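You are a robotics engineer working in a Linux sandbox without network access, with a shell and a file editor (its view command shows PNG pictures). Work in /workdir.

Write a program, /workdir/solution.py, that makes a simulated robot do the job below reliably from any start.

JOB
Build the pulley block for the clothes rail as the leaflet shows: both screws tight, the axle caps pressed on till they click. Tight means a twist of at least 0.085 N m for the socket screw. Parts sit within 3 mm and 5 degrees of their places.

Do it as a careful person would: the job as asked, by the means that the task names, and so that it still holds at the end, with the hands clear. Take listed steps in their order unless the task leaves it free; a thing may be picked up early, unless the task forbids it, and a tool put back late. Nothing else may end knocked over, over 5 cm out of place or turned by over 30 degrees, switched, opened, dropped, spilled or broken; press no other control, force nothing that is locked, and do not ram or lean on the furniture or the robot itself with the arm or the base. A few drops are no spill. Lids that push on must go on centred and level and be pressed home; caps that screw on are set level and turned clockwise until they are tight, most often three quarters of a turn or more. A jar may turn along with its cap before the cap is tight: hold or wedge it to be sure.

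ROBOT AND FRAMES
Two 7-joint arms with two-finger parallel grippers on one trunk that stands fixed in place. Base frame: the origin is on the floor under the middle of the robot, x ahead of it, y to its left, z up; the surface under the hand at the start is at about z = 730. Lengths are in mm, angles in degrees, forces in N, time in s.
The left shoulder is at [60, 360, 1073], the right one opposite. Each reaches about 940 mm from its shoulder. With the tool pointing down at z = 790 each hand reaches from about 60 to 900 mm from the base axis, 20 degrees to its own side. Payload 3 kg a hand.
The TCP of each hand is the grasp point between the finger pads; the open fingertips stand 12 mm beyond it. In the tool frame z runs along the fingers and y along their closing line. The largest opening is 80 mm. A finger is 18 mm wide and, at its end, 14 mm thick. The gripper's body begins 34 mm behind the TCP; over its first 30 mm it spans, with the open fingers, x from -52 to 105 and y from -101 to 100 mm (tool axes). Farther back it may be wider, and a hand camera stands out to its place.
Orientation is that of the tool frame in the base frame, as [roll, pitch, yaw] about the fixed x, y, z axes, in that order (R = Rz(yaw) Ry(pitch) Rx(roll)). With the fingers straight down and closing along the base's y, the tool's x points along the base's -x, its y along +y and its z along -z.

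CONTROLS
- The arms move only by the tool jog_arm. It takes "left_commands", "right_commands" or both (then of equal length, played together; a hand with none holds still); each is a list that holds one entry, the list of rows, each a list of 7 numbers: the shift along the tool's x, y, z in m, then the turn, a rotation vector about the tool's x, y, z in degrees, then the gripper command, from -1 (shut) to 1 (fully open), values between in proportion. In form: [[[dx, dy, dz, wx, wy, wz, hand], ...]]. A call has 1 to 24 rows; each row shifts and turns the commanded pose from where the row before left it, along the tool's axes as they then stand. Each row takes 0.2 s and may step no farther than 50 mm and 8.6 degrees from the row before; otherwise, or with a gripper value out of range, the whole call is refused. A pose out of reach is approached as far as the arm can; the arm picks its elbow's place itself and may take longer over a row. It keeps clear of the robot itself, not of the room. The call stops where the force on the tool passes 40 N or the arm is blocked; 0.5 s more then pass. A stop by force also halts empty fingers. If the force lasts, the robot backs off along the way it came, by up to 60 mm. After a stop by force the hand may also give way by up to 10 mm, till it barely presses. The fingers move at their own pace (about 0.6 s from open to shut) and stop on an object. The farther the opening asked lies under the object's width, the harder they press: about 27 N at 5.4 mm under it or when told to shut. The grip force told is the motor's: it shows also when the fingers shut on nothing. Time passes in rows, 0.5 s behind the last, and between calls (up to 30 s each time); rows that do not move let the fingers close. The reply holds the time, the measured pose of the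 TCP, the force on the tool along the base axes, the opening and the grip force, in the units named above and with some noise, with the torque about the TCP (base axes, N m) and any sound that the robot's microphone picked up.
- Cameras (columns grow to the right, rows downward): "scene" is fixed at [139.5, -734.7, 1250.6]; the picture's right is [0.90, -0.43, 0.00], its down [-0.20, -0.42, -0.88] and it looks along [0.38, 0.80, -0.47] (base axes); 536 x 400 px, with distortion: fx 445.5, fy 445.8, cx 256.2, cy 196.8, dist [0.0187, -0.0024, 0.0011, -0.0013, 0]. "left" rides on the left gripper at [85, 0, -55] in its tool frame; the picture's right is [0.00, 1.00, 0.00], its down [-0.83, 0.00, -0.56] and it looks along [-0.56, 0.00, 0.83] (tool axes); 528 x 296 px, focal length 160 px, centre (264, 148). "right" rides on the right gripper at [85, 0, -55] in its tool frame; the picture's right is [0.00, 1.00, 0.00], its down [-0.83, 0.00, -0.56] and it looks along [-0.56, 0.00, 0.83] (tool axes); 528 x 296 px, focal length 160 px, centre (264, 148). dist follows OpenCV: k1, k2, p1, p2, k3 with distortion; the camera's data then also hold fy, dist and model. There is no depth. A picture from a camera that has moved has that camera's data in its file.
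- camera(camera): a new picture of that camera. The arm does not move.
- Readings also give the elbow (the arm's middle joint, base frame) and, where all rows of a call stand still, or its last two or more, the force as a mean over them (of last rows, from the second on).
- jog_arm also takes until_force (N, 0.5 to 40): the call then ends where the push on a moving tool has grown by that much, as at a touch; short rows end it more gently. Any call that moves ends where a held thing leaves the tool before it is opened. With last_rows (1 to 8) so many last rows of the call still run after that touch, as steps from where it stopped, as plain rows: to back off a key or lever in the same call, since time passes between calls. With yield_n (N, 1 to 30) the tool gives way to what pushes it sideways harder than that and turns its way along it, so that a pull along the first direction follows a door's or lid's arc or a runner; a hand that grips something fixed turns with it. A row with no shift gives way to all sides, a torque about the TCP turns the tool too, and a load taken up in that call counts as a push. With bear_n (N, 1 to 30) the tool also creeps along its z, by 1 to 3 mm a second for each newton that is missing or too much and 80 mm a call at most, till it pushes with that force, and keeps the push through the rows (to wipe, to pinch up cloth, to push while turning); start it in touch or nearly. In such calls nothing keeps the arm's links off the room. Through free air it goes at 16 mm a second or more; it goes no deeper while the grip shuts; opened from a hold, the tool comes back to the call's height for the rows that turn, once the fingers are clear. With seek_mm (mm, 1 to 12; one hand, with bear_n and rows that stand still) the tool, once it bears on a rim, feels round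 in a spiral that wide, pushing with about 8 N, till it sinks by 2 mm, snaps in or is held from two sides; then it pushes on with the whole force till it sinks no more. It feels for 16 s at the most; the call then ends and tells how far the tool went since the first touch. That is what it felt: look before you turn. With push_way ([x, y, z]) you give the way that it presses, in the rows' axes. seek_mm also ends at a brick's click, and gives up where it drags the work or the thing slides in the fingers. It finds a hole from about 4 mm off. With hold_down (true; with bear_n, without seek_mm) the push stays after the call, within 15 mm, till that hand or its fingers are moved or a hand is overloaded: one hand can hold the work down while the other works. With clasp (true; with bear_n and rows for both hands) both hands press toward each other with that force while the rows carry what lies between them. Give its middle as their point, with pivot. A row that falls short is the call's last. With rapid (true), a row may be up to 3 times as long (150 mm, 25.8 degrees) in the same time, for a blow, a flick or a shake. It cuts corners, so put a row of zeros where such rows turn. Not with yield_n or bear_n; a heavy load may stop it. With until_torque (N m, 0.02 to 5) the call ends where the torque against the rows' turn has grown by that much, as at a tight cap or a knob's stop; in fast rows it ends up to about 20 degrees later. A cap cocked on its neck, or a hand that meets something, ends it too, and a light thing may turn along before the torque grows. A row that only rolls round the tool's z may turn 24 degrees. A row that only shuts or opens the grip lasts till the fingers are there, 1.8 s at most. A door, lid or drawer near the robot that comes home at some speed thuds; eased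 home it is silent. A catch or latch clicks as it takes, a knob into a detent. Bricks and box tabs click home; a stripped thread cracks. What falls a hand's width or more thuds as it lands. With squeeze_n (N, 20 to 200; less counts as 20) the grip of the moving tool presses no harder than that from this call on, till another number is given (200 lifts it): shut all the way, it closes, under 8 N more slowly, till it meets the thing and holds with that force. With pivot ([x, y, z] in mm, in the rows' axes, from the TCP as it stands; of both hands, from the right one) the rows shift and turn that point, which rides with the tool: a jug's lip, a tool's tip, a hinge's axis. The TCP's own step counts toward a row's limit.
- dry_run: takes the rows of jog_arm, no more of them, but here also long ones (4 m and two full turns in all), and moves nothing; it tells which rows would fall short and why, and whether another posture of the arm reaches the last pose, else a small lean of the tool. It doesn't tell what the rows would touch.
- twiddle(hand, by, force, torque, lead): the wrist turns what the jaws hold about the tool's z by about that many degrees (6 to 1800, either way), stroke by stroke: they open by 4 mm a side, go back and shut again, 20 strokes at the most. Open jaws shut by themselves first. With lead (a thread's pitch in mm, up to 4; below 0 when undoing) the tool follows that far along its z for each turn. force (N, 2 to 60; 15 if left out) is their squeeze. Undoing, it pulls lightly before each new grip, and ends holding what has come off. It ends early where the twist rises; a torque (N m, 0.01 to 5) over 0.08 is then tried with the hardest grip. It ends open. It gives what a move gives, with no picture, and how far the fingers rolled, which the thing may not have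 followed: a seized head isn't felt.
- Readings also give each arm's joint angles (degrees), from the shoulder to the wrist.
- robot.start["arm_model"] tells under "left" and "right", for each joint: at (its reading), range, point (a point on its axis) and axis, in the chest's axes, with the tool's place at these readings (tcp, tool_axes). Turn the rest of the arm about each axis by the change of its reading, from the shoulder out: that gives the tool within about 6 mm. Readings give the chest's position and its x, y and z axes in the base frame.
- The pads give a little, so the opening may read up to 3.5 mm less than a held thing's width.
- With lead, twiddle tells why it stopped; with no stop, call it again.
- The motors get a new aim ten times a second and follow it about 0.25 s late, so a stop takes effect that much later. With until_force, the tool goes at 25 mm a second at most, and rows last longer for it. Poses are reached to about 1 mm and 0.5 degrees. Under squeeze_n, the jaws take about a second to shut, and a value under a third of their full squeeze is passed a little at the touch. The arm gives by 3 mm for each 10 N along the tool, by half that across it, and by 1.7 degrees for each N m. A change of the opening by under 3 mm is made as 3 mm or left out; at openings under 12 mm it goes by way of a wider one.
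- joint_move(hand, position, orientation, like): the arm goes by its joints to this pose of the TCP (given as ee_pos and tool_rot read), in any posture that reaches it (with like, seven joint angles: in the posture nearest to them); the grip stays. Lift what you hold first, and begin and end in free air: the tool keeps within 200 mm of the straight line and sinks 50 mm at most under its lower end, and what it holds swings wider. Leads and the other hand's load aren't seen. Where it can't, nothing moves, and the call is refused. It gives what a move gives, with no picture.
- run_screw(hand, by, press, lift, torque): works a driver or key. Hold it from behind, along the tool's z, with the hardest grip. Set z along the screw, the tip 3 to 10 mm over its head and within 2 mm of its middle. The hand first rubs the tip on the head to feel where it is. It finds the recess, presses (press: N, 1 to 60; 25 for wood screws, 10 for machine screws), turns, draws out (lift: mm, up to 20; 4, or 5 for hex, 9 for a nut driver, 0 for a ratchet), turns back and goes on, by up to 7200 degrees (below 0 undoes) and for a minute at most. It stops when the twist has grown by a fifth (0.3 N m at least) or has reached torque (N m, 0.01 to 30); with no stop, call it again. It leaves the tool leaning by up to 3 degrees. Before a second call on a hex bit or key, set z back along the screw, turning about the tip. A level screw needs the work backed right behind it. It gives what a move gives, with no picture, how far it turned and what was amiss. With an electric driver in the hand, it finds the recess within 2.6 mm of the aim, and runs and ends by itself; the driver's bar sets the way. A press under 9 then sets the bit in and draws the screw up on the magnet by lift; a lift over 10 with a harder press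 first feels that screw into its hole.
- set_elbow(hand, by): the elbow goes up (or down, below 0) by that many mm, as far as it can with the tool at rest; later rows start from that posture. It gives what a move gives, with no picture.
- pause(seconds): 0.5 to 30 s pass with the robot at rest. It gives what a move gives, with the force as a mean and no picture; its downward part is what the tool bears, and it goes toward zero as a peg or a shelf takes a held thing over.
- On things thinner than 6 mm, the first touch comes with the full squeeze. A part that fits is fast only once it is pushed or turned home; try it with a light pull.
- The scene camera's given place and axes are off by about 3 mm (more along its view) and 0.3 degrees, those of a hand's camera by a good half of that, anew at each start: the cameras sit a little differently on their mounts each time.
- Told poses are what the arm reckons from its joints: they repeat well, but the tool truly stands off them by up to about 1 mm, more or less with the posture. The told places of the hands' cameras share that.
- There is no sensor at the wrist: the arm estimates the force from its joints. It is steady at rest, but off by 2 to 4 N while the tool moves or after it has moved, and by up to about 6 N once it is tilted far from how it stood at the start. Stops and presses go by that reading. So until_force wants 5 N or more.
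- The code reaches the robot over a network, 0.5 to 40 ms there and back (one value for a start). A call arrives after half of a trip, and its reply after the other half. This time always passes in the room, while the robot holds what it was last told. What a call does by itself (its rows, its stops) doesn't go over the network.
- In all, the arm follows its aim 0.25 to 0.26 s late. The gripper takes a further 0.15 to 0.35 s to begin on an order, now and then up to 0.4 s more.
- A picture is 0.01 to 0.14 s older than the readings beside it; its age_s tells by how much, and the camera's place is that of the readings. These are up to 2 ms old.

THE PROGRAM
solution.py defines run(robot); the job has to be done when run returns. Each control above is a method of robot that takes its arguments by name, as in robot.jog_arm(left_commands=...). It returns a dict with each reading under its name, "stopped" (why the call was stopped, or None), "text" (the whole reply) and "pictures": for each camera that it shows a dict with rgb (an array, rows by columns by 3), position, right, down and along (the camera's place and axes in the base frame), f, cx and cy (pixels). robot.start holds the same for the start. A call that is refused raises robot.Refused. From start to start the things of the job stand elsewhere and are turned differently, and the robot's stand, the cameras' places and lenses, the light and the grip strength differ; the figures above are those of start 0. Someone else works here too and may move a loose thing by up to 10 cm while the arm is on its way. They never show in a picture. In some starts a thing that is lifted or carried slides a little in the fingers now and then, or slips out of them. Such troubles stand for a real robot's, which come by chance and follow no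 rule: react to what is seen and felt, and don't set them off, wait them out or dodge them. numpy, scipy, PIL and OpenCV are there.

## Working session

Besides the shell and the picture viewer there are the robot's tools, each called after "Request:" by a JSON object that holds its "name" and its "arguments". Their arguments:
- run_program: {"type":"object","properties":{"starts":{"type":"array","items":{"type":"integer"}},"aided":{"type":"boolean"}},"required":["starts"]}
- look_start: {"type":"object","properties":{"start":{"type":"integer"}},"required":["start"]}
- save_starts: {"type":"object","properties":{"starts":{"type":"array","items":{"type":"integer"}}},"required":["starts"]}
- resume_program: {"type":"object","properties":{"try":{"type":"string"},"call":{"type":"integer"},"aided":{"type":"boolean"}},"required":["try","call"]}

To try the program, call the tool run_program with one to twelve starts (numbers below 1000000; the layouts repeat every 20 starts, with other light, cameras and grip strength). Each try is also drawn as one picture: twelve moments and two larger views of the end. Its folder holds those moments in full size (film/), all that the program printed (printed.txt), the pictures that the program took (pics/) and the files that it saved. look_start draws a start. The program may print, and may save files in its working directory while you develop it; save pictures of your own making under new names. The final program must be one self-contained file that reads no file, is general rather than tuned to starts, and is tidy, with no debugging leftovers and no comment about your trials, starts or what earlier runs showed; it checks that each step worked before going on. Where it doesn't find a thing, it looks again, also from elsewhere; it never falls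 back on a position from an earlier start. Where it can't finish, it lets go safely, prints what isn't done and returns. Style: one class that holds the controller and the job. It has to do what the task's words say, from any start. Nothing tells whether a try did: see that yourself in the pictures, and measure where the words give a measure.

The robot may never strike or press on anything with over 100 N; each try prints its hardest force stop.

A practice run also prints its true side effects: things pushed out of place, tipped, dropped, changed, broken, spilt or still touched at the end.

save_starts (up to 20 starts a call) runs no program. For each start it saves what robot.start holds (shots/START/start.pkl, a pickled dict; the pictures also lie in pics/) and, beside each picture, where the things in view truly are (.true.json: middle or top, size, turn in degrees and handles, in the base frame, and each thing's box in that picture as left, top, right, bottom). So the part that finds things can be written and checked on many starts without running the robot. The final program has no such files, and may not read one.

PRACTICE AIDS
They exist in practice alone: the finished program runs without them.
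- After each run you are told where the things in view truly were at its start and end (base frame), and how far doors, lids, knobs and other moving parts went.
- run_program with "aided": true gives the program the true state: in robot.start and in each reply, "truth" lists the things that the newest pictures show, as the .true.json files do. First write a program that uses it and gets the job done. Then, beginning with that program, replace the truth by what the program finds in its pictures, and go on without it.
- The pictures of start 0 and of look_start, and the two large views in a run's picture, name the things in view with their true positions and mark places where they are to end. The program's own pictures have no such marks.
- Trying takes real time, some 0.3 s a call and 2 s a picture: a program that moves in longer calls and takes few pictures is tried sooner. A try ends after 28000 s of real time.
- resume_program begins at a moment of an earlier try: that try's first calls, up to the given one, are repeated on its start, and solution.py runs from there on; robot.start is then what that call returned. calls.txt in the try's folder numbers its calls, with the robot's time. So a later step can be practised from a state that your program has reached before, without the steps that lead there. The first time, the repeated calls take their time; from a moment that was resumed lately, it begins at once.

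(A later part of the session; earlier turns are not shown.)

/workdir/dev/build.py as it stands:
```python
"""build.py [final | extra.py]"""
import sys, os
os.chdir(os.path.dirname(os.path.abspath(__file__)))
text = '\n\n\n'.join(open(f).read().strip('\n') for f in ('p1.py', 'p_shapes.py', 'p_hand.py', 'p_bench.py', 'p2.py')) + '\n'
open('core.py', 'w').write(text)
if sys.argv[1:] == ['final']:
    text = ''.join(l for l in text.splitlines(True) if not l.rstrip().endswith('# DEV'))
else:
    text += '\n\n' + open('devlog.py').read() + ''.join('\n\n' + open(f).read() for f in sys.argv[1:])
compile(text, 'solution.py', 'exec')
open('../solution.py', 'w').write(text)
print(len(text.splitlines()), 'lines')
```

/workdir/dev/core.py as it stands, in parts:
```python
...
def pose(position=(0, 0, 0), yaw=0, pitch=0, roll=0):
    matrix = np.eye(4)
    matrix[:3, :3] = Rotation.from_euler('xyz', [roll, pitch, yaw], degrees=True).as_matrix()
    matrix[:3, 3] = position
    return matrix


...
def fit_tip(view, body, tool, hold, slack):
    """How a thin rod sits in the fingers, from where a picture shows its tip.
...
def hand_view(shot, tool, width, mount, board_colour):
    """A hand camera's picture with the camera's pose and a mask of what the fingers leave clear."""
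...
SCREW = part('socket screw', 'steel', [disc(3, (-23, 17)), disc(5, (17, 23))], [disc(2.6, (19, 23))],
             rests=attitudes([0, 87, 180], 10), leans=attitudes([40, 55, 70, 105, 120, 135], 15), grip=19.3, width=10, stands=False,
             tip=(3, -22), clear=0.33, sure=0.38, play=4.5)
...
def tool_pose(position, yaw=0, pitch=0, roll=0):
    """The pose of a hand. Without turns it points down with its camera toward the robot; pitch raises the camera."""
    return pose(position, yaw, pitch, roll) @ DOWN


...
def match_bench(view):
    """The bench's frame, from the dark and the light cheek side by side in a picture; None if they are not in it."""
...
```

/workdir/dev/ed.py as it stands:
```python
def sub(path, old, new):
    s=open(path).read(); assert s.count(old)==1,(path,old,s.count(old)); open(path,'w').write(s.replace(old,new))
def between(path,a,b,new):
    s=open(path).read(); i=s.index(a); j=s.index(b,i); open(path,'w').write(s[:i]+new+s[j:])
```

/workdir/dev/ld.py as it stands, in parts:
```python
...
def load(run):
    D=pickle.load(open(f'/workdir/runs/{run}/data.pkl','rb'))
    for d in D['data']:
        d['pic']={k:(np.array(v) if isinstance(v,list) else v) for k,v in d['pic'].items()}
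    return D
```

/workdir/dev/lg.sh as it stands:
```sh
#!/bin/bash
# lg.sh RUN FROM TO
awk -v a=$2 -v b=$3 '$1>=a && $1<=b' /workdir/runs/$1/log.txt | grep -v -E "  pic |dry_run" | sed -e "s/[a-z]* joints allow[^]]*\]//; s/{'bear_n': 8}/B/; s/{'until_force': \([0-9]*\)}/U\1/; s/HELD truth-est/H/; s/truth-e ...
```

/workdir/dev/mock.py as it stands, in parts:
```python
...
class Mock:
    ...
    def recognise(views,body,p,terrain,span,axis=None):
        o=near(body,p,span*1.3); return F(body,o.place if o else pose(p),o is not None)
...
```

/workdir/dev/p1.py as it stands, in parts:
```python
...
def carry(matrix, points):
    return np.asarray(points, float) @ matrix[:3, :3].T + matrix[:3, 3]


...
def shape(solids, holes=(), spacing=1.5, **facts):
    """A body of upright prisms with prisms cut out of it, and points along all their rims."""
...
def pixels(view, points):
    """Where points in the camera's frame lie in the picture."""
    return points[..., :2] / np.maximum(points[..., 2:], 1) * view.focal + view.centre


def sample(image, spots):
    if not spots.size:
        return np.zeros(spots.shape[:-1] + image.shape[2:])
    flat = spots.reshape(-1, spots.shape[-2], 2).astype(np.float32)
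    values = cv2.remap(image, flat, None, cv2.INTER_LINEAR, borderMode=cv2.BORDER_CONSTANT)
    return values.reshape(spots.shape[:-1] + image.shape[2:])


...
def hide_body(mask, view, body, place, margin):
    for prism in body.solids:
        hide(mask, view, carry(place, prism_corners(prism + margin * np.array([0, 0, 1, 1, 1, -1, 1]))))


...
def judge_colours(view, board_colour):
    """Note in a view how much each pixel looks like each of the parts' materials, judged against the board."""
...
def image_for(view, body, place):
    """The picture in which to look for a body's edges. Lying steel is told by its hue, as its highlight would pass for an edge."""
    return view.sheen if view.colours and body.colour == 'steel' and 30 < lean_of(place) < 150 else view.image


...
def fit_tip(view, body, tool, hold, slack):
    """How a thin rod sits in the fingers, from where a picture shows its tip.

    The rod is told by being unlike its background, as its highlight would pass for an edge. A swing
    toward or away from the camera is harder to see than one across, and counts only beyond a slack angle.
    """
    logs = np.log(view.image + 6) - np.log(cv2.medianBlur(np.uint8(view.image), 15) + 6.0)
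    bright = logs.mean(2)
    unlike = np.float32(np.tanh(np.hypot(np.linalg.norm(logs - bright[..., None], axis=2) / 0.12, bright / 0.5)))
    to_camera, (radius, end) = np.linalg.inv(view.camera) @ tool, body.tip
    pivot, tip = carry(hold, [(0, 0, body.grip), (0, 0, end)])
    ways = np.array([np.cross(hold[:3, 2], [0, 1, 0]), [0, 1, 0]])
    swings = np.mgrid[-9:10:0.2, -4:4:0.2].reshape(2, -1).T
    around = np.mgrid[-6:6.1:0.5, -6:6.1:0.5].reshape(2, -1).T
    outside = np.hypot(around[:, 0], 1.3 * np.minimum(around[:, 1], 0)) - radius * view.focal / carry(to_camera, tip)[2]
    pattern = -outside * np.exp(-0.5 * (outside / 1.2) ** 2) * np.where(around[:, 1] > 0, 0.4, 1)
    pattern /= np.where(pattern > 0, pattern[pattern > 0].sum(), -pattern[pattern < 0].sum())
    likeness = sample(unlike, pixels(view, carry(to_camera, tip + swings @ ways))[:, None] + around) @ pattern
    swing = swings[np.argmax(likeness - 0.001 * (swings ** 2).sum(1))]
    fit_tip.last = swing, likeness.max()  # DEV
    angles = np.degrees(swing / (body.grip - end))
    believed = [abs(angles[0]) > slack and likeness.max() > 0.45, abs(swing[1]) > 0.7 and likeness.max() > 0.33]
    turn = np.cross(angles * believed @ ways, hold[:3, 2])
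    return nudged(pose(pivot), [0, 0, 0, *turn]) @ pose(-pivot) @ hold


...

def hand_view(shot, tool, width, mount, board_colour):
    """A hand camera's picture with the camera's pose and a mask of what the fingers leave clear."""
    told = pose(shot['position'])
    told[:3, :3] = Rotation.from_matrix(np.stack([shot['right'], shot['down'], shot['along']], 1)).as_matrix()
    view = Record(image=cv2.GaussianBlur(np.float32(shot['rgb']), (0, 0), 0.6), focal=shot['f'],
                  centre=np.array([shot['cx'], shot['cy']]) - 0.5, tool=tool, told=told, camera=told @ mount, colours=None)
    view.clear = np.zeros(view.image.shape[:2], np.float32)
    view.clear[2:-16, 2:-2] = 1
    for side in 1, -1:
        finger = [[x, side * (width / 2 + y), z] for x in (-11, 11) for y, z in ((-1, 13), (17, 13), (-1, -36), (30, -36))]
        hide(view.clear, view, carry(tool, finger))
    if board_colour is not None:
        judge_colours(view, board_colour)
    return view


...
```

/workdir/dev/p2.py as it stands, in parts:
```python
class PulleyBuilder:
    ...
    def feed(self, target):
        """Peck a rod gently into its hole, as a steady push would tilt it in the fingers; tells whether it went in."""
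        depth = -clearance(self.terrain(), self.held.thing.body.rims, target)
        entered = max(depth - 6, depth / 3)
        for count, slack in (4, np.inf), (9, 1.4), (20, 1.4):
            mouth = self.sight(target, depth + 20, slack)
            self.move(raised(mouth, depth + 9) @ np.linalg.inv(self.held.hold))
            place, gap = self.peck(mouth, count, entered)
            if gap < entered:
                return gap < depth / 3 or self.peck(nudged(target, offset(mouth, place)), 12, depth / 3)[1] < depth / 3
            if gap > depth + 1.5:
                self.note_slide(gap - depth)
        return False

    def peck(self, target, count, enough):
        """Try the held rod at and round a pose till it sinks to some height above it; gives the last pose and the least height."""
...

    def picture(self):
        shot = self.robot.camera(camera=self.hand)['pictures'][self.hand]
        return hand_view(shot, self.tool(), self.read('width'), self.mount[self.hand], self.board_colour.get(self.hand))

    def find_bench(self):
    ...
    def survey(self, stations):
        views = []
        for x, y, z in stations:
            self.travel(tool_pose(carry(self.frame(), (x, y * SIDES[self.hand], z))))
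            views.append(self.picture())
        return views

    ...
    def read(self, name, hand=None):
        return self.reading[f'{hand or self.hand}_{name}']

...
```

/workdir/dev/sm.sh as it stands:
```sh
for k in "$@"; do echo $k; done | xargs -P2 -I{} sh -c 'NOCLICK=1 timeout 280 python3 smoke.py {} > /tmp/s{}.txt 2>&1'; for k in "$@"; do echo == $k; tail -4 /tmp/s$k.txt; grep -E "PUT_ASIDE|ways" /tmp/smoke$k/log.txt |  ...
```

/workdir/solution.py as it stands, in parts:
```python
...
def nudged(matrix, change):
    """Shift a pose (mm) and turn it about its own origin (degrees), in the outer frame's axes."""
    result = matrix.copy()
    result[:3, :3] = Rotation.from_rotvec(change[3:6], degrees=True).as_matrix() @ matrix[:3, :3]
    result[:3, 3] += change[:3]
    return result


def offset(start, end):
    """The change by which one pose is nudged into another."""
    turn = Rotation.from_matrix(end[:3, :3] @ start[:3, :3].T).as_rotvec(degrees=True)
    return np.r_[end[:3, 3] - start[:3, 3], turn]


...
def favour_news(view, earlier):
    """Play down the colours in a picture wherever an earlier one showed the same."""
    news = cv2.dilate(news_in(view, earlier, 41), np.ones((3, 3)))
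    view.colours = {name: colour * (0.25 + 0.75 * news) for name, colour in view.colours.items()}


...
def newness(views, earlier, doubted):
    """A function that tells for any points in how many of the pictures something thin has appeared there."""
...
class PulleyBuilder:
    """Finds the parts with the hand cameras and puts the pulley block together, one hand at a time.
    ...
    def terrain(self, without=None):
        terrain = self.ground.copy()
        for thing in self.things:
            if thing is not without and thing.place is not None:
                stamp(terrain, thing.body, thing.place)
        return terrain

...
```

```bash
cd /workdir/runs; tail -5 035_start278/printed.txt | cut -c1-200; tail -12 035_start278/log.txt | cut -c1-220; tail -3 035_start278/calls.txt | cut -c1-300; ls -la 035_start278 | head -20; ls -la --time-style=full-iso 035_start2*/log.txt
```

```text
drill hex screwdriver axle socket screw
Trying to fit the axle: DRILL the axle slipped
Trying to insert a screw: DRILL the socket screw slipped
 389  645.1     confirm 1 socket screw [434.4 267.9 745.9] moved [ 0.5 -0.3 -0.1] lean 87 share 0.58 merit 3.3  truth-est [0.6 1.1 0.1] tilt 87 yaw -30 0.0s
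 389  645.1     confirm 3 socket screw [434.  268.1 745.8] moved [ 0.1 -0.1 -0.2] lean 87 share 0.51 merit 4.5  truth-est [1.  0.9 0.2] tilt 87 yaw -30 0.0s
 390  647.9   jog l 8 {'until_force': 7} [444.1 287.6 757.9] [62.6 47.   0.4] F [-0.1, 0.1, 1.6] Mz 0.2 w 21.8  
 391  649.4   jog l 2  [444.1 287.6 757.9] [62.6 47.   0.4] F [-0.2, 0.1, 1.5] Mz 0.21 w 8.6  
 391  649.4   ways 4 ('cost 66', array([62.2, 47. ,  0. ]), array([-135.1,  -40. ,    0. ]), 'lean 0')
 391  649.4 INSERT left 
 391  649.4 SIGHT left   
 392  649.4   dry_run {'stopped': None, 'every row is in reach': ''} every row is in reach
 393  650.7   jog l 2  [444.3 288.2 792.3] [62.7 47.   0.4] F [1.2, -0.2, -1.2] Mz 0.02 w 8.6 HELD truth-est [ 0.9  1.2 -0.4] tilt 86 yaw -31 
 394  656.7   jog l 24  [544.6  31.  841.2] [-65.6  -9.6   0.3] F [-1.3, -0.1, 0.6] Mz 0.04 w 8.6 HELD truth-est [ 0.2 -1.   0.6] tilt 30 yaw 162 
 395  660.4   jog l 15  [ 599.7 -107.9  828.3] [-135.5  -40.     0.1] F [0.9, 0.7, -0.9] Mz -0.02 w 8.6 HELD truth-est [-0.1  0.5  1.2] tilt 1 yaw 88 
 396  660.4   pic 111 left
394 656.7 s jog_arm
395 660.4 s jog_arm
396 661.2 s camera
total 1468
drwxr-xr-x   4 agent agent    4096 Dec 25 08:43 .
drwxr-xr-x 216 agent agent   12288 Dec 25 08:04 ..
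-rw-r--r--   1 agent agent    7649 Jan  1  1970 calls.txt
drwxr-xr-x   2 agent agent    4096 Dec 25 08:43 film
-rw-r--r--   1 agent agent 1292600 Jan  1  1970 film.png
-rw-r--r--   1 agent agent   62825 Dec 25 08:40 log.txt
drwxr-xr-x   2 agent agent   12288 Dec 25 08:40 pics
-rw-r--r--   1 agent agent     144 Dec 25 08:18 printed.txt
-rw-r--r--   1 agent agent   91014 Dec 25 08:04 solution.py
-rw-r--r-- 1 agent agent  85824 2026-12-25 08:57:19.971415953 +0000 035_start276/log.txt
-rw-r--r-- 1 agent agent  78432 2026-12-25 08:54:37.147409085 +0000 035_start277/log.txt
-rw-r--r-- 1 agent agent  62825 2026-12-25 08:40:03.463372235 +0000 035_start278/log.txt
-rw-r--r-- 1 agent agent 120442 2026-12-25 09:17:38.743467359 +0000 035_start279/log.txt
-rw-r--r-- 1 agent agent 144915 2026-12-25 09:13:28.655456810 +0000 035_start280/log.txt
-rw-r--r-- 1 agent agent  53905 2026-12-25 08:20:37.883323073 +0000 035_start281/log.txt
-rw-r--r-- 1 agent agent 209574 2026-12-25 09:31:50.467503283 +0000 035_start282/log.txt
-rw-r--r-- 1 agent agent 124589 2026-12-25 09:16:07.475463509 +0000 035_start283/log.txt
-rw-r--r-- 1 agent agent 104825 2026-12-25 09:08:18.551443731 +0000 035_start284/log.txt
-rw-r--r-- 1 agent agent  82679 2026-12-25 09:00:46.471424663 +0000 035_start285/log.txt
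-rw-r--r-- 1 agent agent 151772 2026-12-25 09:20:55.191475645 +0000 035_start286/log.txt
-rw-r--r-- 1 agent agent 102666 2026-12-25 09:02:38.063429370 +0000 035_start287/log.txt
```

```bash
cd /workdir/runs; ls 035_start278/pics | tail -4; cat 035_start278/pics/$(ls 035_start278/pics | grep json | tail -1) | head -c 700; echo; tail -4 035_start281/log.txt | cut -c1-200; cat 035_start281/printed.txt; free -m; dmesg 2>/dev/null | tail -3; cat /sys/fs/cgroup/memory.max /sys/fs/cgroup/memory.peak /sys/fs/cgroup/memory.events 2>/dev/null; sed -n 70,120p ../dev/devlog.py
```

```text
431_left.json
431_left.png
439_left.json
439_left.png
{"position": [670.2, -37.4, 816.5], "right": [0.7032, -0.711, 0.0019], "down": [-0.1945, -0.1898, 0.9624], "along": [-0.6838, -0.6772, -0.2717], "f": 160.1, "cx": 264.0, "cy": 148.0, "age_s": 0.12}
 325  509.4   jog r 19  [498.4 -83.2 805.9] [74.5 -0.  -0.1] F [-0.4, -0.7, 2.2] Mz 0.03 w 25.0  
 326  509.4   pic 98 right
 327  514.2   jog r 12  [ 523.7 -117.1  798.9] [-0.3 -0.  -0. ] F [0.0, 0.1, 0.7] Mz 0.08 w 25.0  
 328  514.2   pic 99 right
drill axle hex screwdriver socket screw
Trying to fit the axle: DRILL the axle slipped
Trying to fit the hanging eye: the hanging eye slipped from the fingers
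Trying to insert a screw: DRILL the socket screw slipped
               total        used        free      shared  buff/cache   available
Mem:            3984         399        3504          13         338        3585
Swap:              0           0           0
            return r
        setattr(PulleyBuilder, name, g)
    for name in ('fit', 'run_in', 'tighten', 'press', 'put_aside', 'find', 'insert', 'set_down', 'check_seated', 'spot_loose_parts', 'cover', 'search', 'sweep', 'overlook'): wrap(name)
    def wrap_held():
        f = fit_held
        def g(view, body, tool, hold):
            H = f(view, body, tool, hold); P = tool @ H; tip = [0, 0, body.solids[:, 5].min()]; sh = edge_support([view], body, P)[0][0]
            log('    sight', body.name, 'tip', (carry(P, tip) - carry(tool @ hold, tip)), 'lean %.1f share %.2f' % (lean_of(P), sh), truth_of(body.name, centre(body, P)))
            crop([view], Record(body=body, place=P, share=sh), 'held'); return H
        globals()['fit_held'] = g
        f2 = fit_tip
        def g2(view, body, tool, hold, slack):
            H = f2(view, body, tool, hold, slack); P = tool @ H
            log('    tip', body.name, g2.last[0], '%.2f' % g2.last[1], 'slack', slack, 'lean %.1f' % lean_of(P), truth_of(body.name, centre(body, P)))
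            crop([view], Record(body=body, place=P, share=g2.last[1]), 'tip'); return H
        globals()['fit_tip'] = g2
    wrap_held()
    def wrap_trace():
        f = trace_rod
        def g(*a):
            r = f(*a); p, ax = r.middle, r.axis; log('    trace', p, 'lean %.0f yaw %.0f score %.2f' % (np.degrees(np.arccos(abs(ax[2]))), np.degrees(np.arctan2(ax[1], ax[0])), r.votes), truth_of('axle', p), truth_of('socket screw', p)); return r
        globals()['trace_rod'] = g
    wrap_trace()
    wrap('sight', lambda b, r, target, *a, **k: log('    host', offset(target, r)[[0, 1, 5]]))
    wrap('take', lambda b, r, thing, ways, views: log('  ways', len(ways), ways and ('cost %.0f' % ways[0].cost, tool_angles(b.hand, ways[0].tool), tool_angles(b.hand, ways[0].target @ np.linalg.inv(ways[0].hold)), 'lean %.0f' % lean_of(ways[0].target))))
    wrap('calibrate', lambda b, r: log('  mount', b.mount[b.hand][:3, 3], 'frame', b.frame()[:2, 3], '%.2f' % np.degrees(b.frame()[1, 0]), truth_of('lower cheek', carry(b.frame(), (0, 2, 748))), 'score', match_bench.score))
    def run(robot):
        b = S.b = PulleyBuilder(Spy(robot)); b.log = log; b.S = S
        try: MAIN(b)
        except Exception: log(_tb.format_exc()); print(_tb.format_exc()[-300:])
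        finally:
            log('END cpu %.0f' % (_time.process_time() - S.t0))
            _pickle.dump(S.pics, open('pics.pkl', 'wb'))
            for k in range(0, len(S.crops), 60):
                c = S.crops[k:k + 60]; c += [c[0] * 0] * (-len(c) % 10)
                cv2.imwrite('crops%d.jpg' % (k // 60), np.vstack([np.hstack(c[i:i + 10]) for i in range(0, len(c), 10)])[..., ::-1])
    globals()['run'] = run


LIMIT = 1500
PulleyBuilder.ATTEMPTS = 7
def MAIN(b): b.build()


_install_logging()
```

```bash
cd /workdir/dev; ls ../runs/035_start278/pics | sort -n | tail -2; cat > /tmp/t278.py <<'E'
import json, resource, glob, sys
from core import *
from PIL import Image
f=sorted(glob.glob('../runs/035_start278/pics/*_left.png'))[-1]; print(f)
shot=json.load(open(f[:-3]+'json')); shot['rgb']=np.array(Image.open(f).convert('RGB'))
rss=lambda t: print(t, resource.getrusage(resource.RUSAGE_SELF).ru_maxrss//1024,'MB')
rss('base')
tool=tool_pose((599.7,-107.9,828.3),-135.5,-40,0.1)
v=hand_view(shot,tool,8.6,np.eye(4),np.array([0.02,0,0.02])); rss('view')
print({k:getattr(x,'nbytes',0)//1000 for k,x in vars(v).items()}, sum(c.nbytes for c in v.colours.values())//1000)
place=pose((592,-115,807)); hold=np.linalg.inv(tool)@place
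print(fit_tip(v,SCREW,tool,hold,np.inf)); rss('tip')
match_bench(v); rss('bench')
E
PYTHONPATH=. python3 /tmp/t278.py
```

```text
439_left.json
439_left.pngTraceback (most recent call last):
  File "/tmp/t278.py", line 2, in <module>
    from core import *
  File "/workdir/dev/core.py", line 5, in <module>
    import cv2
ModuleNotFoundError: No module named 'cv2'
```

```bash
cd /workdir/runs; for r in 279 280 282; do echo == $r; grep -n -E "DROP|SNAG" 035_start$r/log.txt | awk '{$1="";print}' | cut -c1-110; done
```

```text
== 279
 49 101.1 DROP axle 2 9
 51 103.4 SNAG RuntimeError('DRILL the axle slipped')
 180 294.1 SNAG RuntimeError('the large sheave does not go into its seat')
 218 358.6 SNAG RuntimeError('the small sheave slipped from the fingers')
 359 588.8 DROP socket screw 0 7
 361 591.0 SNAG RuntimeError('DRILL the socket screw slipped')
 498 972.9 DROP hex screwdriver 7 19
 500 976.6 SNAG RuntimeError('DRILL the hex screwdriver slipped')
 509 1011.9 SNAG RuntimeError('the hand finds no room at the hex screwdriver')
 514 1023.0 SNAG RuntimeError('the hand finds no room at the hex screwdriver')
 571 1172.3 SNAG RuntimeError('the hand finds no room at the hex screwdriver')
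 630 1327.7 SNAG RuntimeError('the hand finds no room at the hex screwdriver')
 695 1501.2 SNAG RuntimeError('the hex screwdriver is not to be found')
 751 1650.2 SNAG RuntimeError('the hand finds no room at the hex screwdriver')
 806 1786.1 SNAG RuntimeError('the hand finds no room at the hex screwdriver')
 863 1927.5 SNAG RuntimeError('the hand finds no room at the hex screwdriver')
== 280
 47 100.6 DROP axle 2 9
 49 102.8 SNAG RuntimeError('DRILL the axle slipped')
 241 382.1 SNAG RuntimeError('the hanging eye is not in its seat')
 258 413.1 SNAG RuntimeError('the hanging eye does not go into its seat')
 372 588.5 DROP socket screw 2 7
 374 591.2 SNAG RuntimeError('DRILL the socket screw slipped')
 545 1038.1 SNAG RuntimeError('the hand finds no room at the socket screw')
 631 1245.6 SNAG RuntimeError('the right hand did not get through')
 681 1360.8 SNAG RuntimeError('the fingers closed to 0 mm on the socket screw')
 786 1618.5 SNAG RuntimeError('the socket screw is not to be found')
 808 1683.6 SNAG RuntimeError('the left hand did not get through')
 828 1737.9 SNAG RuntimeError('the left hand did not get through')
 902 1908.8 SNAG RuntimeError('the hand finds no room at the socket screw')
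 948 2003.6 SNAG TimeoutError('dev limit')
== 282
 47 103.3 DROP axle 1 9
 49 105.4 SNAG RuntimeError('DRILL the axle slipped')
 289 459.4 DROP socket screw 7 13
 291 462.7 SNAG RuntimeError('DRILL the socket screw slipped')
 480 816.2 SNAG RuntimeError('the socket screw is not in its seat')
 538 909.7 SNAG RuntimeError('the socket screw does not go into its seat')
 619 1035.4 SNAG RuntimeError('the socket screw does not go into its seat')
 818 1323.3 SNAG RuntimeError('the socket screw does not go into its seat')
 883 1412.6 SNAG RuntimeError('the socket screw does not go into its seat')
 929 1475.0 SNAG RuntimeError('the socket screw is no longer where it was')
 1663.5 SNAG RuntimeError('the socket screw does not go into its seat')
 1889.4 SNAG RuntimeError('the socket screw does not go into its seat')
 2004.3 SNAG TimeoutError('dev limit')
```

```bash
cd /workdir/dev; PYTHONPATH=.:$PYTHONPATH python3 /tmp/t278.py; ls ../runs/035_start278/pics | wc -l; grep -c camera ../runs/035_start278/calls.txt
```

```text
../runs/035_start278/pics/439_left.png
base 84 MB
view 127 MB
{'image': 1875, 'focal': 0, 'centre': 0, 'tool': 0, 'told': 0, 'camera': 0, 'colours': 0, 'clear': 625, 'sheen': 1250} 4376
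[[ 0.559485    0.52362336 -0.64249133  5.66633373]
 [ 0.70138494 -0.71213464  0.03038798 -0.93382908]
 [-0.44162847 -0.46763536 -0.76569019 23.03832778]
 [ 0.          0.          0.          1.        ]]
tip 186 MB
bench 186 MB
230
112
```

```bash
cd /workdir/dev; bash lg.sh 035_start279 497 530 170 | grep -v "^ *[0-9]* *[0-9.]* [lr] " | head -40
```

```text
 497 971.8 ways 760 ('cost 0', ([67.5, -0. , 0. ]), ([67.5, -0. , 0. ]), 'lean 0')
 498 972.9 DROP hex screwdriver 7 19
 500 976.6 SNAG RuntimeError('DRILL the hex screwdriver slipped')
 500 976.6 TIGHTEN right (0, 71, 772.5)
 500 976.6 FIND right hex screwdriver
 504 982.4 recognise 2 hex screwdriver [495.3 63.3 797.6] moved lean 59 share 0.14 merit -3.6 [(118, -3.6), (60, -4.4), (58, -4.6)] T [146.7 -96.3 -50.6] tilt 93 yaw 178
 504 982.4 recognise 2 hex screwdriver [329.2 -121.5 794.7] moved lean 113 share 0.33 merit 0.4 [(90, -0.5), (114, -0.8), (90, -1.4)] T [312.8 88.5 -47.7] tilt 93 yaw 178
 504 982.4 recognise 2 hex screwdriver [643.6 -34. 747.3] moved lean 90 share 0.54 merit 4.8 [(90, -0.0), (90, -0.0), (90, -0.0)] T [-1.6 1. -0.3] tilt 93 yaw 178
 504 982.4 recognise 2 hex screwdriver [532.5 -190.3 775.2] moved lean 90 share 0.00 merit -0.0 [(90, -0.0), (103, -0.0), (90, -1.7)] T [109.5 157.3 -28.2] tilt 93 yaw 17
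 509 1011.9 recognise 2 hex screwdriver [642.4 -31.8 743.6] moved lean 90 share 0.55 merit 6.8 [(102, 5.4), (112, 3.7), (90, 3.4)] T [-0.4 -1.2 3.4] tilt 93 yaw 178
 509 1011.9 TAKE right hex screwdriver 
 509 1011.9 ways 0 []
 509 1011.9 TAKE right hex screwdriver 
 509 1011.9 ways 0 []
 509 1011.9 SWEEP right hex screwdriver
 509 1011.9 SNAG RuntimeError('the hand finds no room at the hex screwdriver')
 509 1011.9 TIGHTEN right (0, 71, 772.5)
 509 1011.9 FIND right hex screwdriver
 514 1023.0 recognise 2 hex screwdriver [642.2 -31.6 743.6] moved lean 90 share 0.55 merit 6.9 [(113, 4.3), (67, 3.6), (90, 3.3)] T [-0.2 -1.4 3.4] tilt 93 yaw 178
 514 1023.0 TAKE right hex screwdriver 
 514 1023.0 ways 0 []
 514 1023.0 TAKE right hex screwdriver 
 514 1023.0 ways 0 []
 514 1023.0 SWEEP right hex screwdriver
 514 1023.0 SNAG RuntimeError('the hand finds no room at the hex screwdriver')
 514 1023.0 TIGHTEN right (0, 71, 772.5)
 514 1023.0 FIND right hex screwdriver
 519 1034.2 recognise 2 hex screwdriver [642.2 -31.8 743.6] moved lean 90 share 0.56 merit 7.0 [(112, 4.3), (69, 3.8), (90, 3.3)] T [-0.2 -1.2 3.4] tilt 93 yaw 178
 519 1034.2 recognise 2 hex screwdriver [642.3 -31.8 743.6] moved lean 90 share 0.56 merit 7.0 [(116, 4.1), (66, 3.3), (90, 3.3)] T [-0.3 -1.2 3.4] tilt 93 yaw 178
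 519 1034.2 recognise 2 hex screwdriver [393.5 30.2 754.6] moved lean 104 share 0.22 merit -0.8 [(90, -1.0), (90, -1.5), (90, -1.6)] T [248.5 -63.2 -7.6] tilt 93 yaw 178
 519 1034.2 recognise 2 hex screwdriver [523.2 -168.5 808.9] moved lean 59 share 0.12 merit -1.3 [(59, -1.5), (76, -1.8), (90, -2.5)] T [118.8 135.5 -61.9] tilt 93 yaw 17
 519 1034.2 recognise 2 hex screwdriver [484.1 263.4 777.3] moved lean 107 share 0.23 merit -0.8 [(90, -1.2), (102, -1.2), (103, -1.2)] T [157.9 -296.4 -30.3] tilt 93 yaw
 519 1034.2 recognise 2 hex screwdriver [228.3 -136.8 807.3] moved lean 60 share 0.00 merit -0.0 [(60, -0.0), (106, -0.7), (90, -0.7)] T [413.7 103.8 -60.3] tilt 93 yaw 1
 523 1056.9 recognise 2 hex screwdriver [642.8 -31.9 744.3] moved lean 90 share 0.56 merit 7.2 [(101, 6.4), (101, 6.1), (90, 2.3)] T [-0.8 -1.1 2.7] tilt 93 yaw 178
 523 1056.9 SEARCH right 
```

View /workdir/runs/035_start279/film.png

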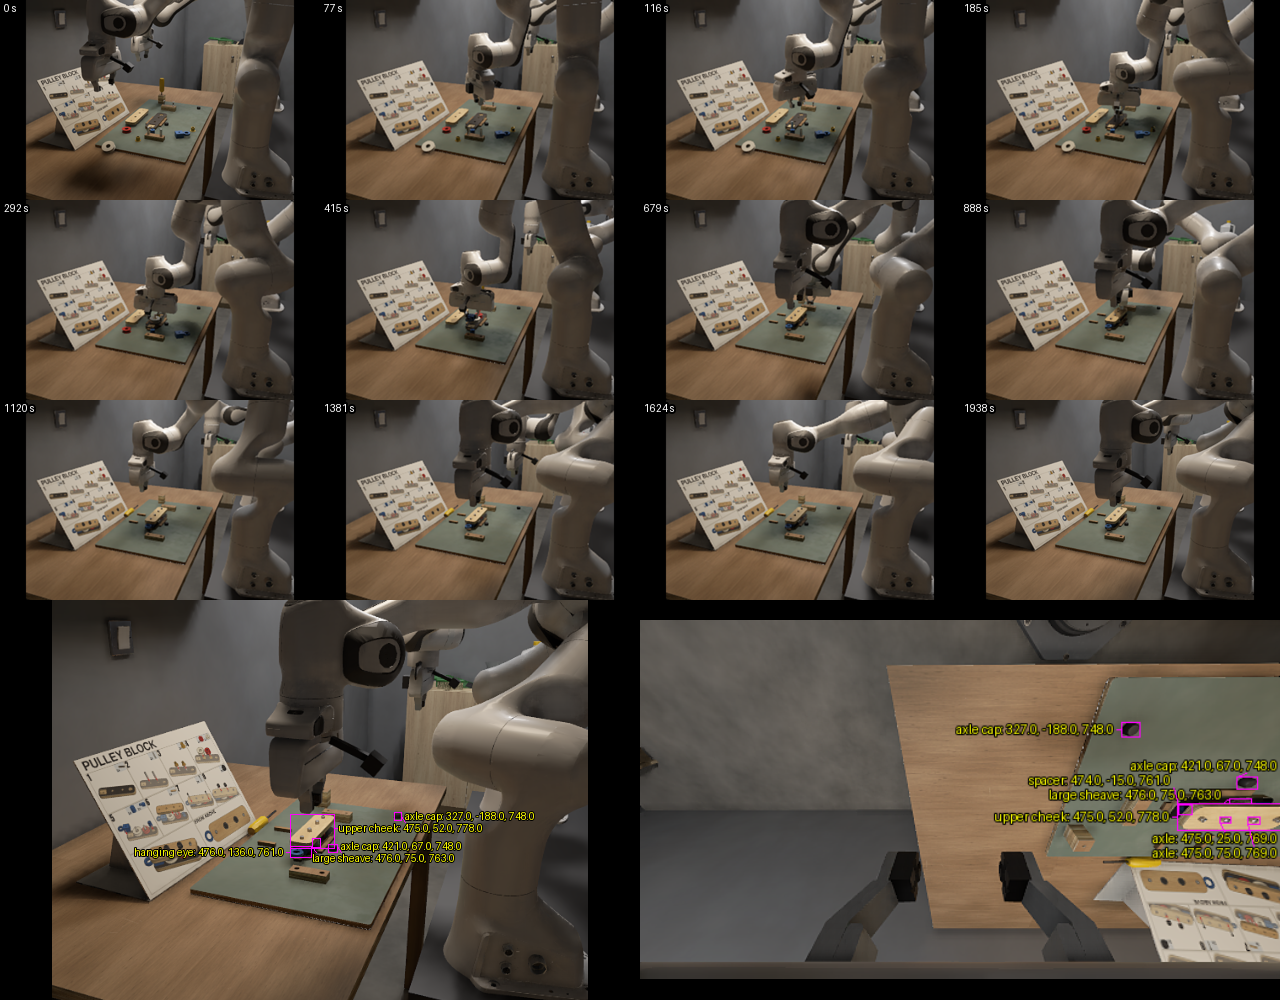

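```bash
cd /workdir/dev; cat > /tmp/e.py <<'E'
from ed import *
sub('p2.py', """    def picture(self):
        shot = self.robot.camera(camera=self.hand)['pictures'][self.hand]
        return hand_view(shot, self.tool(), self.read('width'), self.mount[self.hand], self.board_colour.get(self.hand))
""", """    def picture(self, with_colours=True):
        shot = self.robot.camera(camera=self.hand)['pictures'][self.hand]
        view = hand_view(shot, self.tool(), self.read('width'), self.mount[self.hand])
        if with_colours and self.hand in self.board_colour:
            judge_colours(view, self.board_colour[self.hand])
        return view
""")
sub('p2.py', """            views.append(self.picture())
            hide_body(views[-1].clear""", """            views.append(self.picture(with_colours=False))
            hide_body(views[-1].clear""")
sub('p1.py', "def hand_view(shot, tool, width, mount, board_colour):", "def hand_view(shot, tool, width, mount):")
sub('p1.py', """    if board_colour is not None:
        judge_colours(view, board_colour)
    return view
""", """    return view
""")
sub('p1.py', "flat = spots.reshape(-1, spots.shape[-2], 2).astype(np.float32)", "flat = np.ascontiguousarray(spots.reshape(-1, spots.shape[-2], 2), np.float32)")
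sub('p1.py', "likeness = sample(unlike, pixels(view, carry(to_camera, tip + swings @ ways))[:, None] + around) @ pattern",
    "spots = pixels(view, carry(to_camera, tip + swings @ ways))\n    likeness = sample(unlike, np.float32(spots)[:, None] + np.float32(around)) @ np.float32(pattern)")
E
PYTHONPATH=. python3 /tmp/e.py; grep -n "hand_view\|\.picture\b\|picture =" mock.py smoke.py rp.py | head; python3 build.py; sed -i 's/,np.eye(4),np.array(\[0.02,0,0.02\]))/,np.eye(4)); judge_colours(v,np.array([0.02,0,0.02]))/' /tmp/t278.py;  PYTHONPATH=.:$PYTHONPATH python3 /tmp/t278.py; cat smoke.py | head -60
```

```text
rp.py:16:    v=hand_view(shot,p['tool'],p['width'],p['mount'] if mount is None else mount,p['colour'] if colour is None else colour); v.rgb=shot['rgb']; v.tool=p['tool']; return v
1598 lines
../runs/035_start278/pics/439_left.png
base 84 MB
view 127 MB
{'image': 1875, 'focal': 0, 'centre': 0, 'tool': 0, 'told': 0, 'camera': 0, 'colours': 0, 'clear': 625, 'sheen': 1250} 4376
[[ 0.559485    0.52362336 -0.64249133  5.66633373]
 [ 0.70138494 -0.71213464  0.03038798 -0.93382908]
 [-0.44162847 -0.46763536 -0.76569019 23.03832778]
 [ 0.          0.          0.          1.        ]]
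tip 150 MB
bench 150 MB
# smoke.py LAYOUT: runs ../solution.py MAIN (dev build) on the mock, log in /tmp/smokeLAYOUT
import os,sys,runpy,importlib.util
import mock
from mock import *
Ls=layouts(); spec=importlib.util.spec_from_file_location('sol','../solution.py'); sol=importlib.util.module_from_spec(spec)
src=open('../solution.py').read(); head,tail=src.split('import pickle as _pickle',1)
m=Mock(Ls[int(sys.argv[1])],0,1); b=attach(m); os.makedirs('/tmp/smoke'+sys.argv[1],exist_ok=True); os.chdir('/tmp/smoke'+sys.argv[1])
rd=m.read
def read(*a):
    r=rd(*a); r.update({h+'_contact_force':[0,0,0] for h in SIDES}); return r
m.read=read; m.start=read(None); m.start['pictures']={'scene':{'rgb':np.full(3,int(sys.argv[1]))}}
core.PulleyBuilder=type(b); core.match_bench.score=0
tail=tail.replace("def crop(views, fit, title):","def crop(views, fit, title):\n        return").replace("    wrap_held()\n","").replace("    wrap_trace()\n","")
exec('import pickle as _pickle'+tail,vars(core)); core.run(m)
print(os.popen("grep -E 'DROP|SNAG|Error|TIMEOUT|END' log.txt | cut -c1-120 | head -20").read())
```

```bash
cd /workdir/dev; bash lg.sh 035_start282 455 545 175 | grep -v -E "^ *[0-9]* *[0-9.]* [lr] [0-9]* \[" | head -70
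```

```text
 455 767.4 r 24 U5 [474.2 -116.7 824.9] [74.5 7.7 -1.4] F [-0.8, 1.0, 1.3] w 9.0 H [-3. -9.5 10.2] tilt 35 yaw -85 STOP
 458 774.9 r 24 U5 [473.9 -113.4 803.6] [75. 7.8 -1.4] F [-1.1, 1.3, 3.5] w 8.8 H [-3.7 -14.8 17.5] tilt 64 yaw -68 
 459 776.1 r 2 U5 [473.6 -113.5 801.6] [75. 7.7 -1.4] F [-1.0, 1.6, 3.7] w 8.8 H [-3.4 -15.7 19.5] tilt 67 yaw -64 
 460 777.6 CHECK_SEATED right socket screw (0, -65, 772.5)
 463 780.0 confirm 1 socket screw [474.6 -113.1 772.5] moved [1. 2.6 0. ] share 0.36 merit 0.5 T [-2.6 -16.9 16.5] tilt 85 yaw -28
 463 780.0 FIND right socket screw
 467 786.2 confirm 2 socket screw [478.5 -114. 772.5] moved [4.8 1.7 -0. ] share 0.29 merit -0.2 T [-6.5 -16. 16.5] tilt 85 yaw -28
 467 786.2 recognise 2 socket screw [472.1 -123.9 788.9] moved lean 87 share 0.41 merit 2.1 [(87, 2.1), (87, 0.6), (104, 0.4)] T [-0.1 -6.1 0.1] tilt 85 yaw -28
 467 786.2 OVERLOOK right socket screw
 476 809.3 trace [470.7 -130.7 787.6] lean 90 yaw -102 score 2.93 T [4.3 55.7 -18.6] tilt 1 yaw -101 truth-est [1.3 0.7 1.4] tilt 85 yaw -28
 480 816.2 confirm 2 socket screw [476.7 -113.7 772.4] moved [3.1 2. -0.1] share 0.34 merit 0.6 T [-4.7 -16.3 16.6] tilt 85 yaw -28
 480 816.2 recognise 2 socket screw [470.8 -130. 788.7] moved lean 87 share 0.50 merit 3.6 [(115, 1.4), (87, 1.0), (70, 0.7)] T [1.2 -0. 0.3] tilt 85 yaw -28
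 480 816.2 recognise 2 socket screw [470.8 -130. 788.7] moved lean 87 share 0.50 merit 3.6 [(87, 3.6), (96, 1.7), (87, 1.0)] T [1.2 -0. 0.3] tilt 85 yaw -28
 480 816.2 SNAG RuntimeError('the socket screw is not in its seat')
 480 816.2 FIT right socket screw (0, -65, 772.5)
 480 816.2 FIND right socket screw
 484 830.3 confirm 2 socket screw [476. -113.3 772.4] moved [2.3 2.4 -0.1] share 0.38 merit 1.0 T [-4. -16.7 16.6] tilt 85 yaw -28
 484 830.3 recognise 2 socket screw [470.6 -130. 788.5] moved lean 87 share 0.50 merit 3.7 [(87, 3.7), (114, 1.7), (87, 1.6)] T [1.4 -0. 0.5] tilt 85 yaw -28
 484 830.3 TAKE right socket screw 
 488 838.5 confirm 1 socket screw [471.7 -129.3 788.6] moved [1.1 0.6 0.1] lean 87 share 0.57 merit 3.6 T [0.3 -0.7 0.4] tilt 85 yaw -28
 488 838.5 confirm 3 socket screw [471.1 -129.9 789.2] moved [0.5 0.1 0.7] lean 87 share 0.52 merit 4.9 T [0.9 -0.1 -0.2] tilt 85 yaw -28
 490 842.0 r 5 U7 [471.3 -127.6 799.9] [77.7 47.2 0.3] F [-2.2, 2.3, 4.5] w 20.9 
 491 843.5 ways 8 ('cost 73', ([77.5, 47. , 0. ]), ([-60., -40., -0.]), 'lean 0')
 491 843.5 INSERT right 
 491 843.5 SIGHT right 
 496 852.3 tip socket screw [-1.8 -2. ] 0.32 slack inf lean 0.2 T [0.8 -0.2 -1.2] tilt 4 yaw 144
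 496 852.3 host [0. 0. 0.]
 499 857.0 r 22 U6 [437.4 -205.2 792.2] [-59.8 -39.5 -0.1] F [-1.2, 0.6, 3.1] w 3.3 H [0.8 0.2 -0.5] tilt 4 yaw 144 STOP
 502 863.1 r 20 U6 [438.2 -203.5 781.1] [-59.9 -40.1 -0.1] F [-1.8, 0.6, 2.4] w 3.3 H [0. -0.5 -0.5] tilt 4 yaw 144 STOP
 505 866.3 r 7 U6 [438.1 -204.3 781.2] [-59.7 -39.7 -0.4] F [-2.8, 1.1, 2.8] w 3.3 H [0.1 -0.7 -0.6] tilt 4 yaw 144 STOP
 508 870.1 r 9 U6 [438. -203.2 781. ] [-60.3 -39.9 0.5] F [-2.0, 0.4, 3.1] w 3.3 H [0.2 0.2 -0.4] tilt 4 yaw 144 STOP
 511 874.8 r 9 U6 [437.5 -204.1 781. ] [-60.2 -39.8 -0.4] F [-1.9, 0.0, 4.5] w 3.3 H [0.8 -0.9 -0.4] tilt 4 yaw 144 STOP
 514 878.9 r 9 U6 [438. -204.5 781. ] [-59.8 -39.6 0.2] F [-1.5, 2.3, 3.3] w 3.3 H [0.2 -0.6 -0.3] tilt 4 yaw 145 STOP
 517 883.0 r 9 U6 [437.5 -203. 781.3] [-60. -40. -0.1] F [-0.6, 2.4, 3.3] w 3.3 H [0.7 -1. -0.7] tilt 5 yaw 145 STOP
 520 886.9 r 9 U6 [437.6 -204.3 781. ] [-60. -40. -0.1] F [-0.9, 2.7, 2.7] w 3.3 H [0.6 -0.7 -0.4] tilt 4 yaw 145 STOP
 523 890.7 r 9 U6 [438.1 -203.5 781. ] [-59.8 -39.5 -0.3] F [-1.2, 2.3, 3.7] w 3.3 H [0.1 -0.5 -0.3] tilt 3 yaw 145 STOP
 526 894.6 r 9 U6 [437.2 -203.6 781.3] [-60.4 -39.7 0.6] F [-1.1, 1.1, 3.6] w 3.3 H [0. -0.4 -0.7] tilt 4 yaw 145 STOP
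 529 898.4 r 9 U6 [438.6 -205.3 781.2] [-60. -40. 0.1] F [-2.3, 2.2, 2.1] w 3.5 H [0.6 -0.7 -0.6] tilt 1 yaw 152 STOP
 532 902.2 r 9 U6 [437.7 -202.5 781.1] [-60.4 -39.8 -0.1] F [-1.8, 0.5, 2.7] w 3.5 H [0.6 -0.5 -0.5] tilt 4 yaw 153 STOP
 535 905.9 r 9 U6 [437.2 -204.4 781. ] [-59.9 -39.8 0. ] F [-2.3, 1.8, 2.3] w 3.5 H [0. -0.6 -0.4] tilt 4 yaw 153 STOP
 538 909.7 r 9 U6 [439.4 -204.3 781.1] [-59.9 -39.8 0. ] F [-3.3, 1.4, 2.8] w 3.5 H [0.8 -0.7 -0.5] tilt 2 yaw 154 STOP
 538 909.7 SNAG RuntimeError('the socket screw does not go into its seat')
 538 909.7 FIT right socket screw (0, -65, 772.5)
 538 909.7 SET_DOWN right 
 542 920.8 r 24 U6 [375.1 -273.2 771.6] [-59.4 50.1 -0.2] F [0.9, 0.8, 0.5] w 3.5 H [0.3 -0. -1.1] tilt 89 yaw -151 
 543 922.7 r 4 U6 [374.9 -273.7 759. ] [-59.4 50.1 -0.3] F [1.8, 1.1, 0.8] w 3.5 H [-0.5 0.5 -0.5] tilt 89 yaw -151 
 544 924.2 FIND right socket screw
```

```bash
cd /workdir/dev; cat > /tmp/e.py <<'E'
from ed import *
sub('p2.py', """        entered = max(depth - 6, depth / 3)
""", """        entered, seated = max(depth - 6, depth / 3), max(min(depth - 6, 6), depth / 3)
""")
sub('p2.py', "return gap < depth / 3 or self.peck(nudged(target, offset(mouth, place)), 12, depth / 3)[1] < depth / 3",
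    "return gap < seated or self.peck(nudged(target, offset(mouth, place)), 12, seated)[1] < seated")
sub('rp.py', "v=hand_view(shot,p['tool'],p['width'],p['mount'] if mount is None else mount,p['colour'] if colour is None else colour);",
    "v=hand_view(shot,p['tool'],p['width'],p['mount'] if mount is None else mount); colour=p['colour'] if colour is None else colour; colour is None or judge_colours(v,colour);")
E
PYTHONPATH=. python3 /tmp/e.py; grep -n "picture" mock.py | head -5; python3 build.py; sh sm.sh 7 3; python3 build.py final; grep -n -E "DEV|truth|log\(|pickle" ../solution.py; python3 -m pyflakes ../solution.py 2>/dev/null; awk 'length>150' ../solution.py | wc -l
```

```text
81:        def picture(s): m.pics+=1; return Record(clear=0,tool=s.tool())
1598 lines
== 7
  10   21.6 SNAG TypeError("attach.<locals>.B.picture() got an unexpected keyword argument 'with_colours'")
TypeError: attach.<locals>.B.picture() got an unexpected keyword argument 'with_colours'
  10   21.6 END cpu 1


== 3
  10   21.8 SNAG TypeError("attach.<locals>.B.picture() got an unexpected keyword argument 'with_colours'")
TypeError: attach.<locals>.B.picture() got an unexpected keyword argument 'with_colours'
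  10   21.8 END cpu 1


1479 lines
186:    logs = np.log(view.image + 6) - board_colour
189:    around = np.log(cv2.medianBlur(view.image.astype(np.uint8), window) + 6.0) - board_colour
361:    logs = np.log(view.image + 6) - np.log(cv2.medianBlur(np.uint8(view.image), 15) + 6.0)
386:    now, before, window = np.log(view.image + 6), np.log(sample(earlier.image, spots) + 6), np.ones((3, 3))
483:        logs.append(np.log(sample(view.image, spots) + 6)[sample(view.clear, spots) > 0.99])
642:    plan, clear = np.log(sample(view.image.mean(2), spots) + 6), sample(view.clear, spots) > 0.99
0
```

```bash
cd /workdir/dev; sed -i 's/def picture(s): m.pics/def picture(s,with_colours=True): m.pics/' mock.py; python3 build.py; sh sm.sh 7 3; python3 build.py final; cat > /tmp/tp.py <<'E'
import json, glob, sys, importlib.util, numpy as np
from PIL import Image
spec=importlib.util.spec_from_file_location('sol','/workdir/solution.py'); S=importlib.util.module_from_spec(spec); spec.loader.exec_module(S)
f='/workdir/runs/035_start278/pics/439_left.png'
shot=json.load(open(f[:-3]+'json')); shot['rgb']=np.array(Image.open(f).convert('RGB'))
class R:
    start={h+k:v for h in('left','right') for k,v in{'_ee_pos':[599.7,-107.9,828.3],'_tool_rot':[180,0,180],'_width':8}.items()}
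    def camera(s,camera): return {'pictures':{camera:shot}}
b=S.PulleyBuilder(R()); v=b.picture(); print(v.colours)
b.board_colour['left']=np.zeros(3); v=b.picture(); w=b.picture(with_colours=False); print(list(v.colours), w.colours)
S.hide_body(w.clear,w,S.SCREW,S.pose((592,-115,807)),2)
votes=S.newness([w],[b.picture(False)],[]); print(votes(np.array([[[592.,-115,807]]])))
S.favour_news(v,b.picture())
print(S.recognise([v],S.SCREW,np.array([592.,-115,750]),b.terrain(),8).share)
E
python3 /tmp/tp.py
```

```text
1598 lines
== 7
Trying to cap an axle: the cap does not click on this end of the axle
The pulley block is built.
 457  878.9 END cpu 26

axlecap 18 axle 18 26 800 800 760 axlecap 18 axle 18 48 760 760 
== 3
Trying to cap an axle: the cap does not click on this end of the axle
The pulley block is built.
 458  874.4 END cpu 26

axlecap 18 axle 18 26 760 760 760 axlecap 18 axle 18 51 800 760 
1479 lines
None
['red', 'blue', 'yellow', 'white', 'black', 'steel', 'wood'] None
[[0.]]
0.19776243731580637
```

```bash
cd /workdir; cp solution.py dev/solution_v12_final.py; nohup sh -c 'for i in $(seq 1 130); do echo $(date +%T) $(free -m | awk "/Mem/{print \$3}") $(ps -eo rss,comm --sort=-rss | head -4 | tail -3 | tr "\n" " "); sleep 30; done' > /tmp/mem.txt 2>&1 &
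sleep 1; cat /tmp/mem.txt
```

```text
09:36:21 413 22084 python3.13 15860 process_api 4196 sh
```

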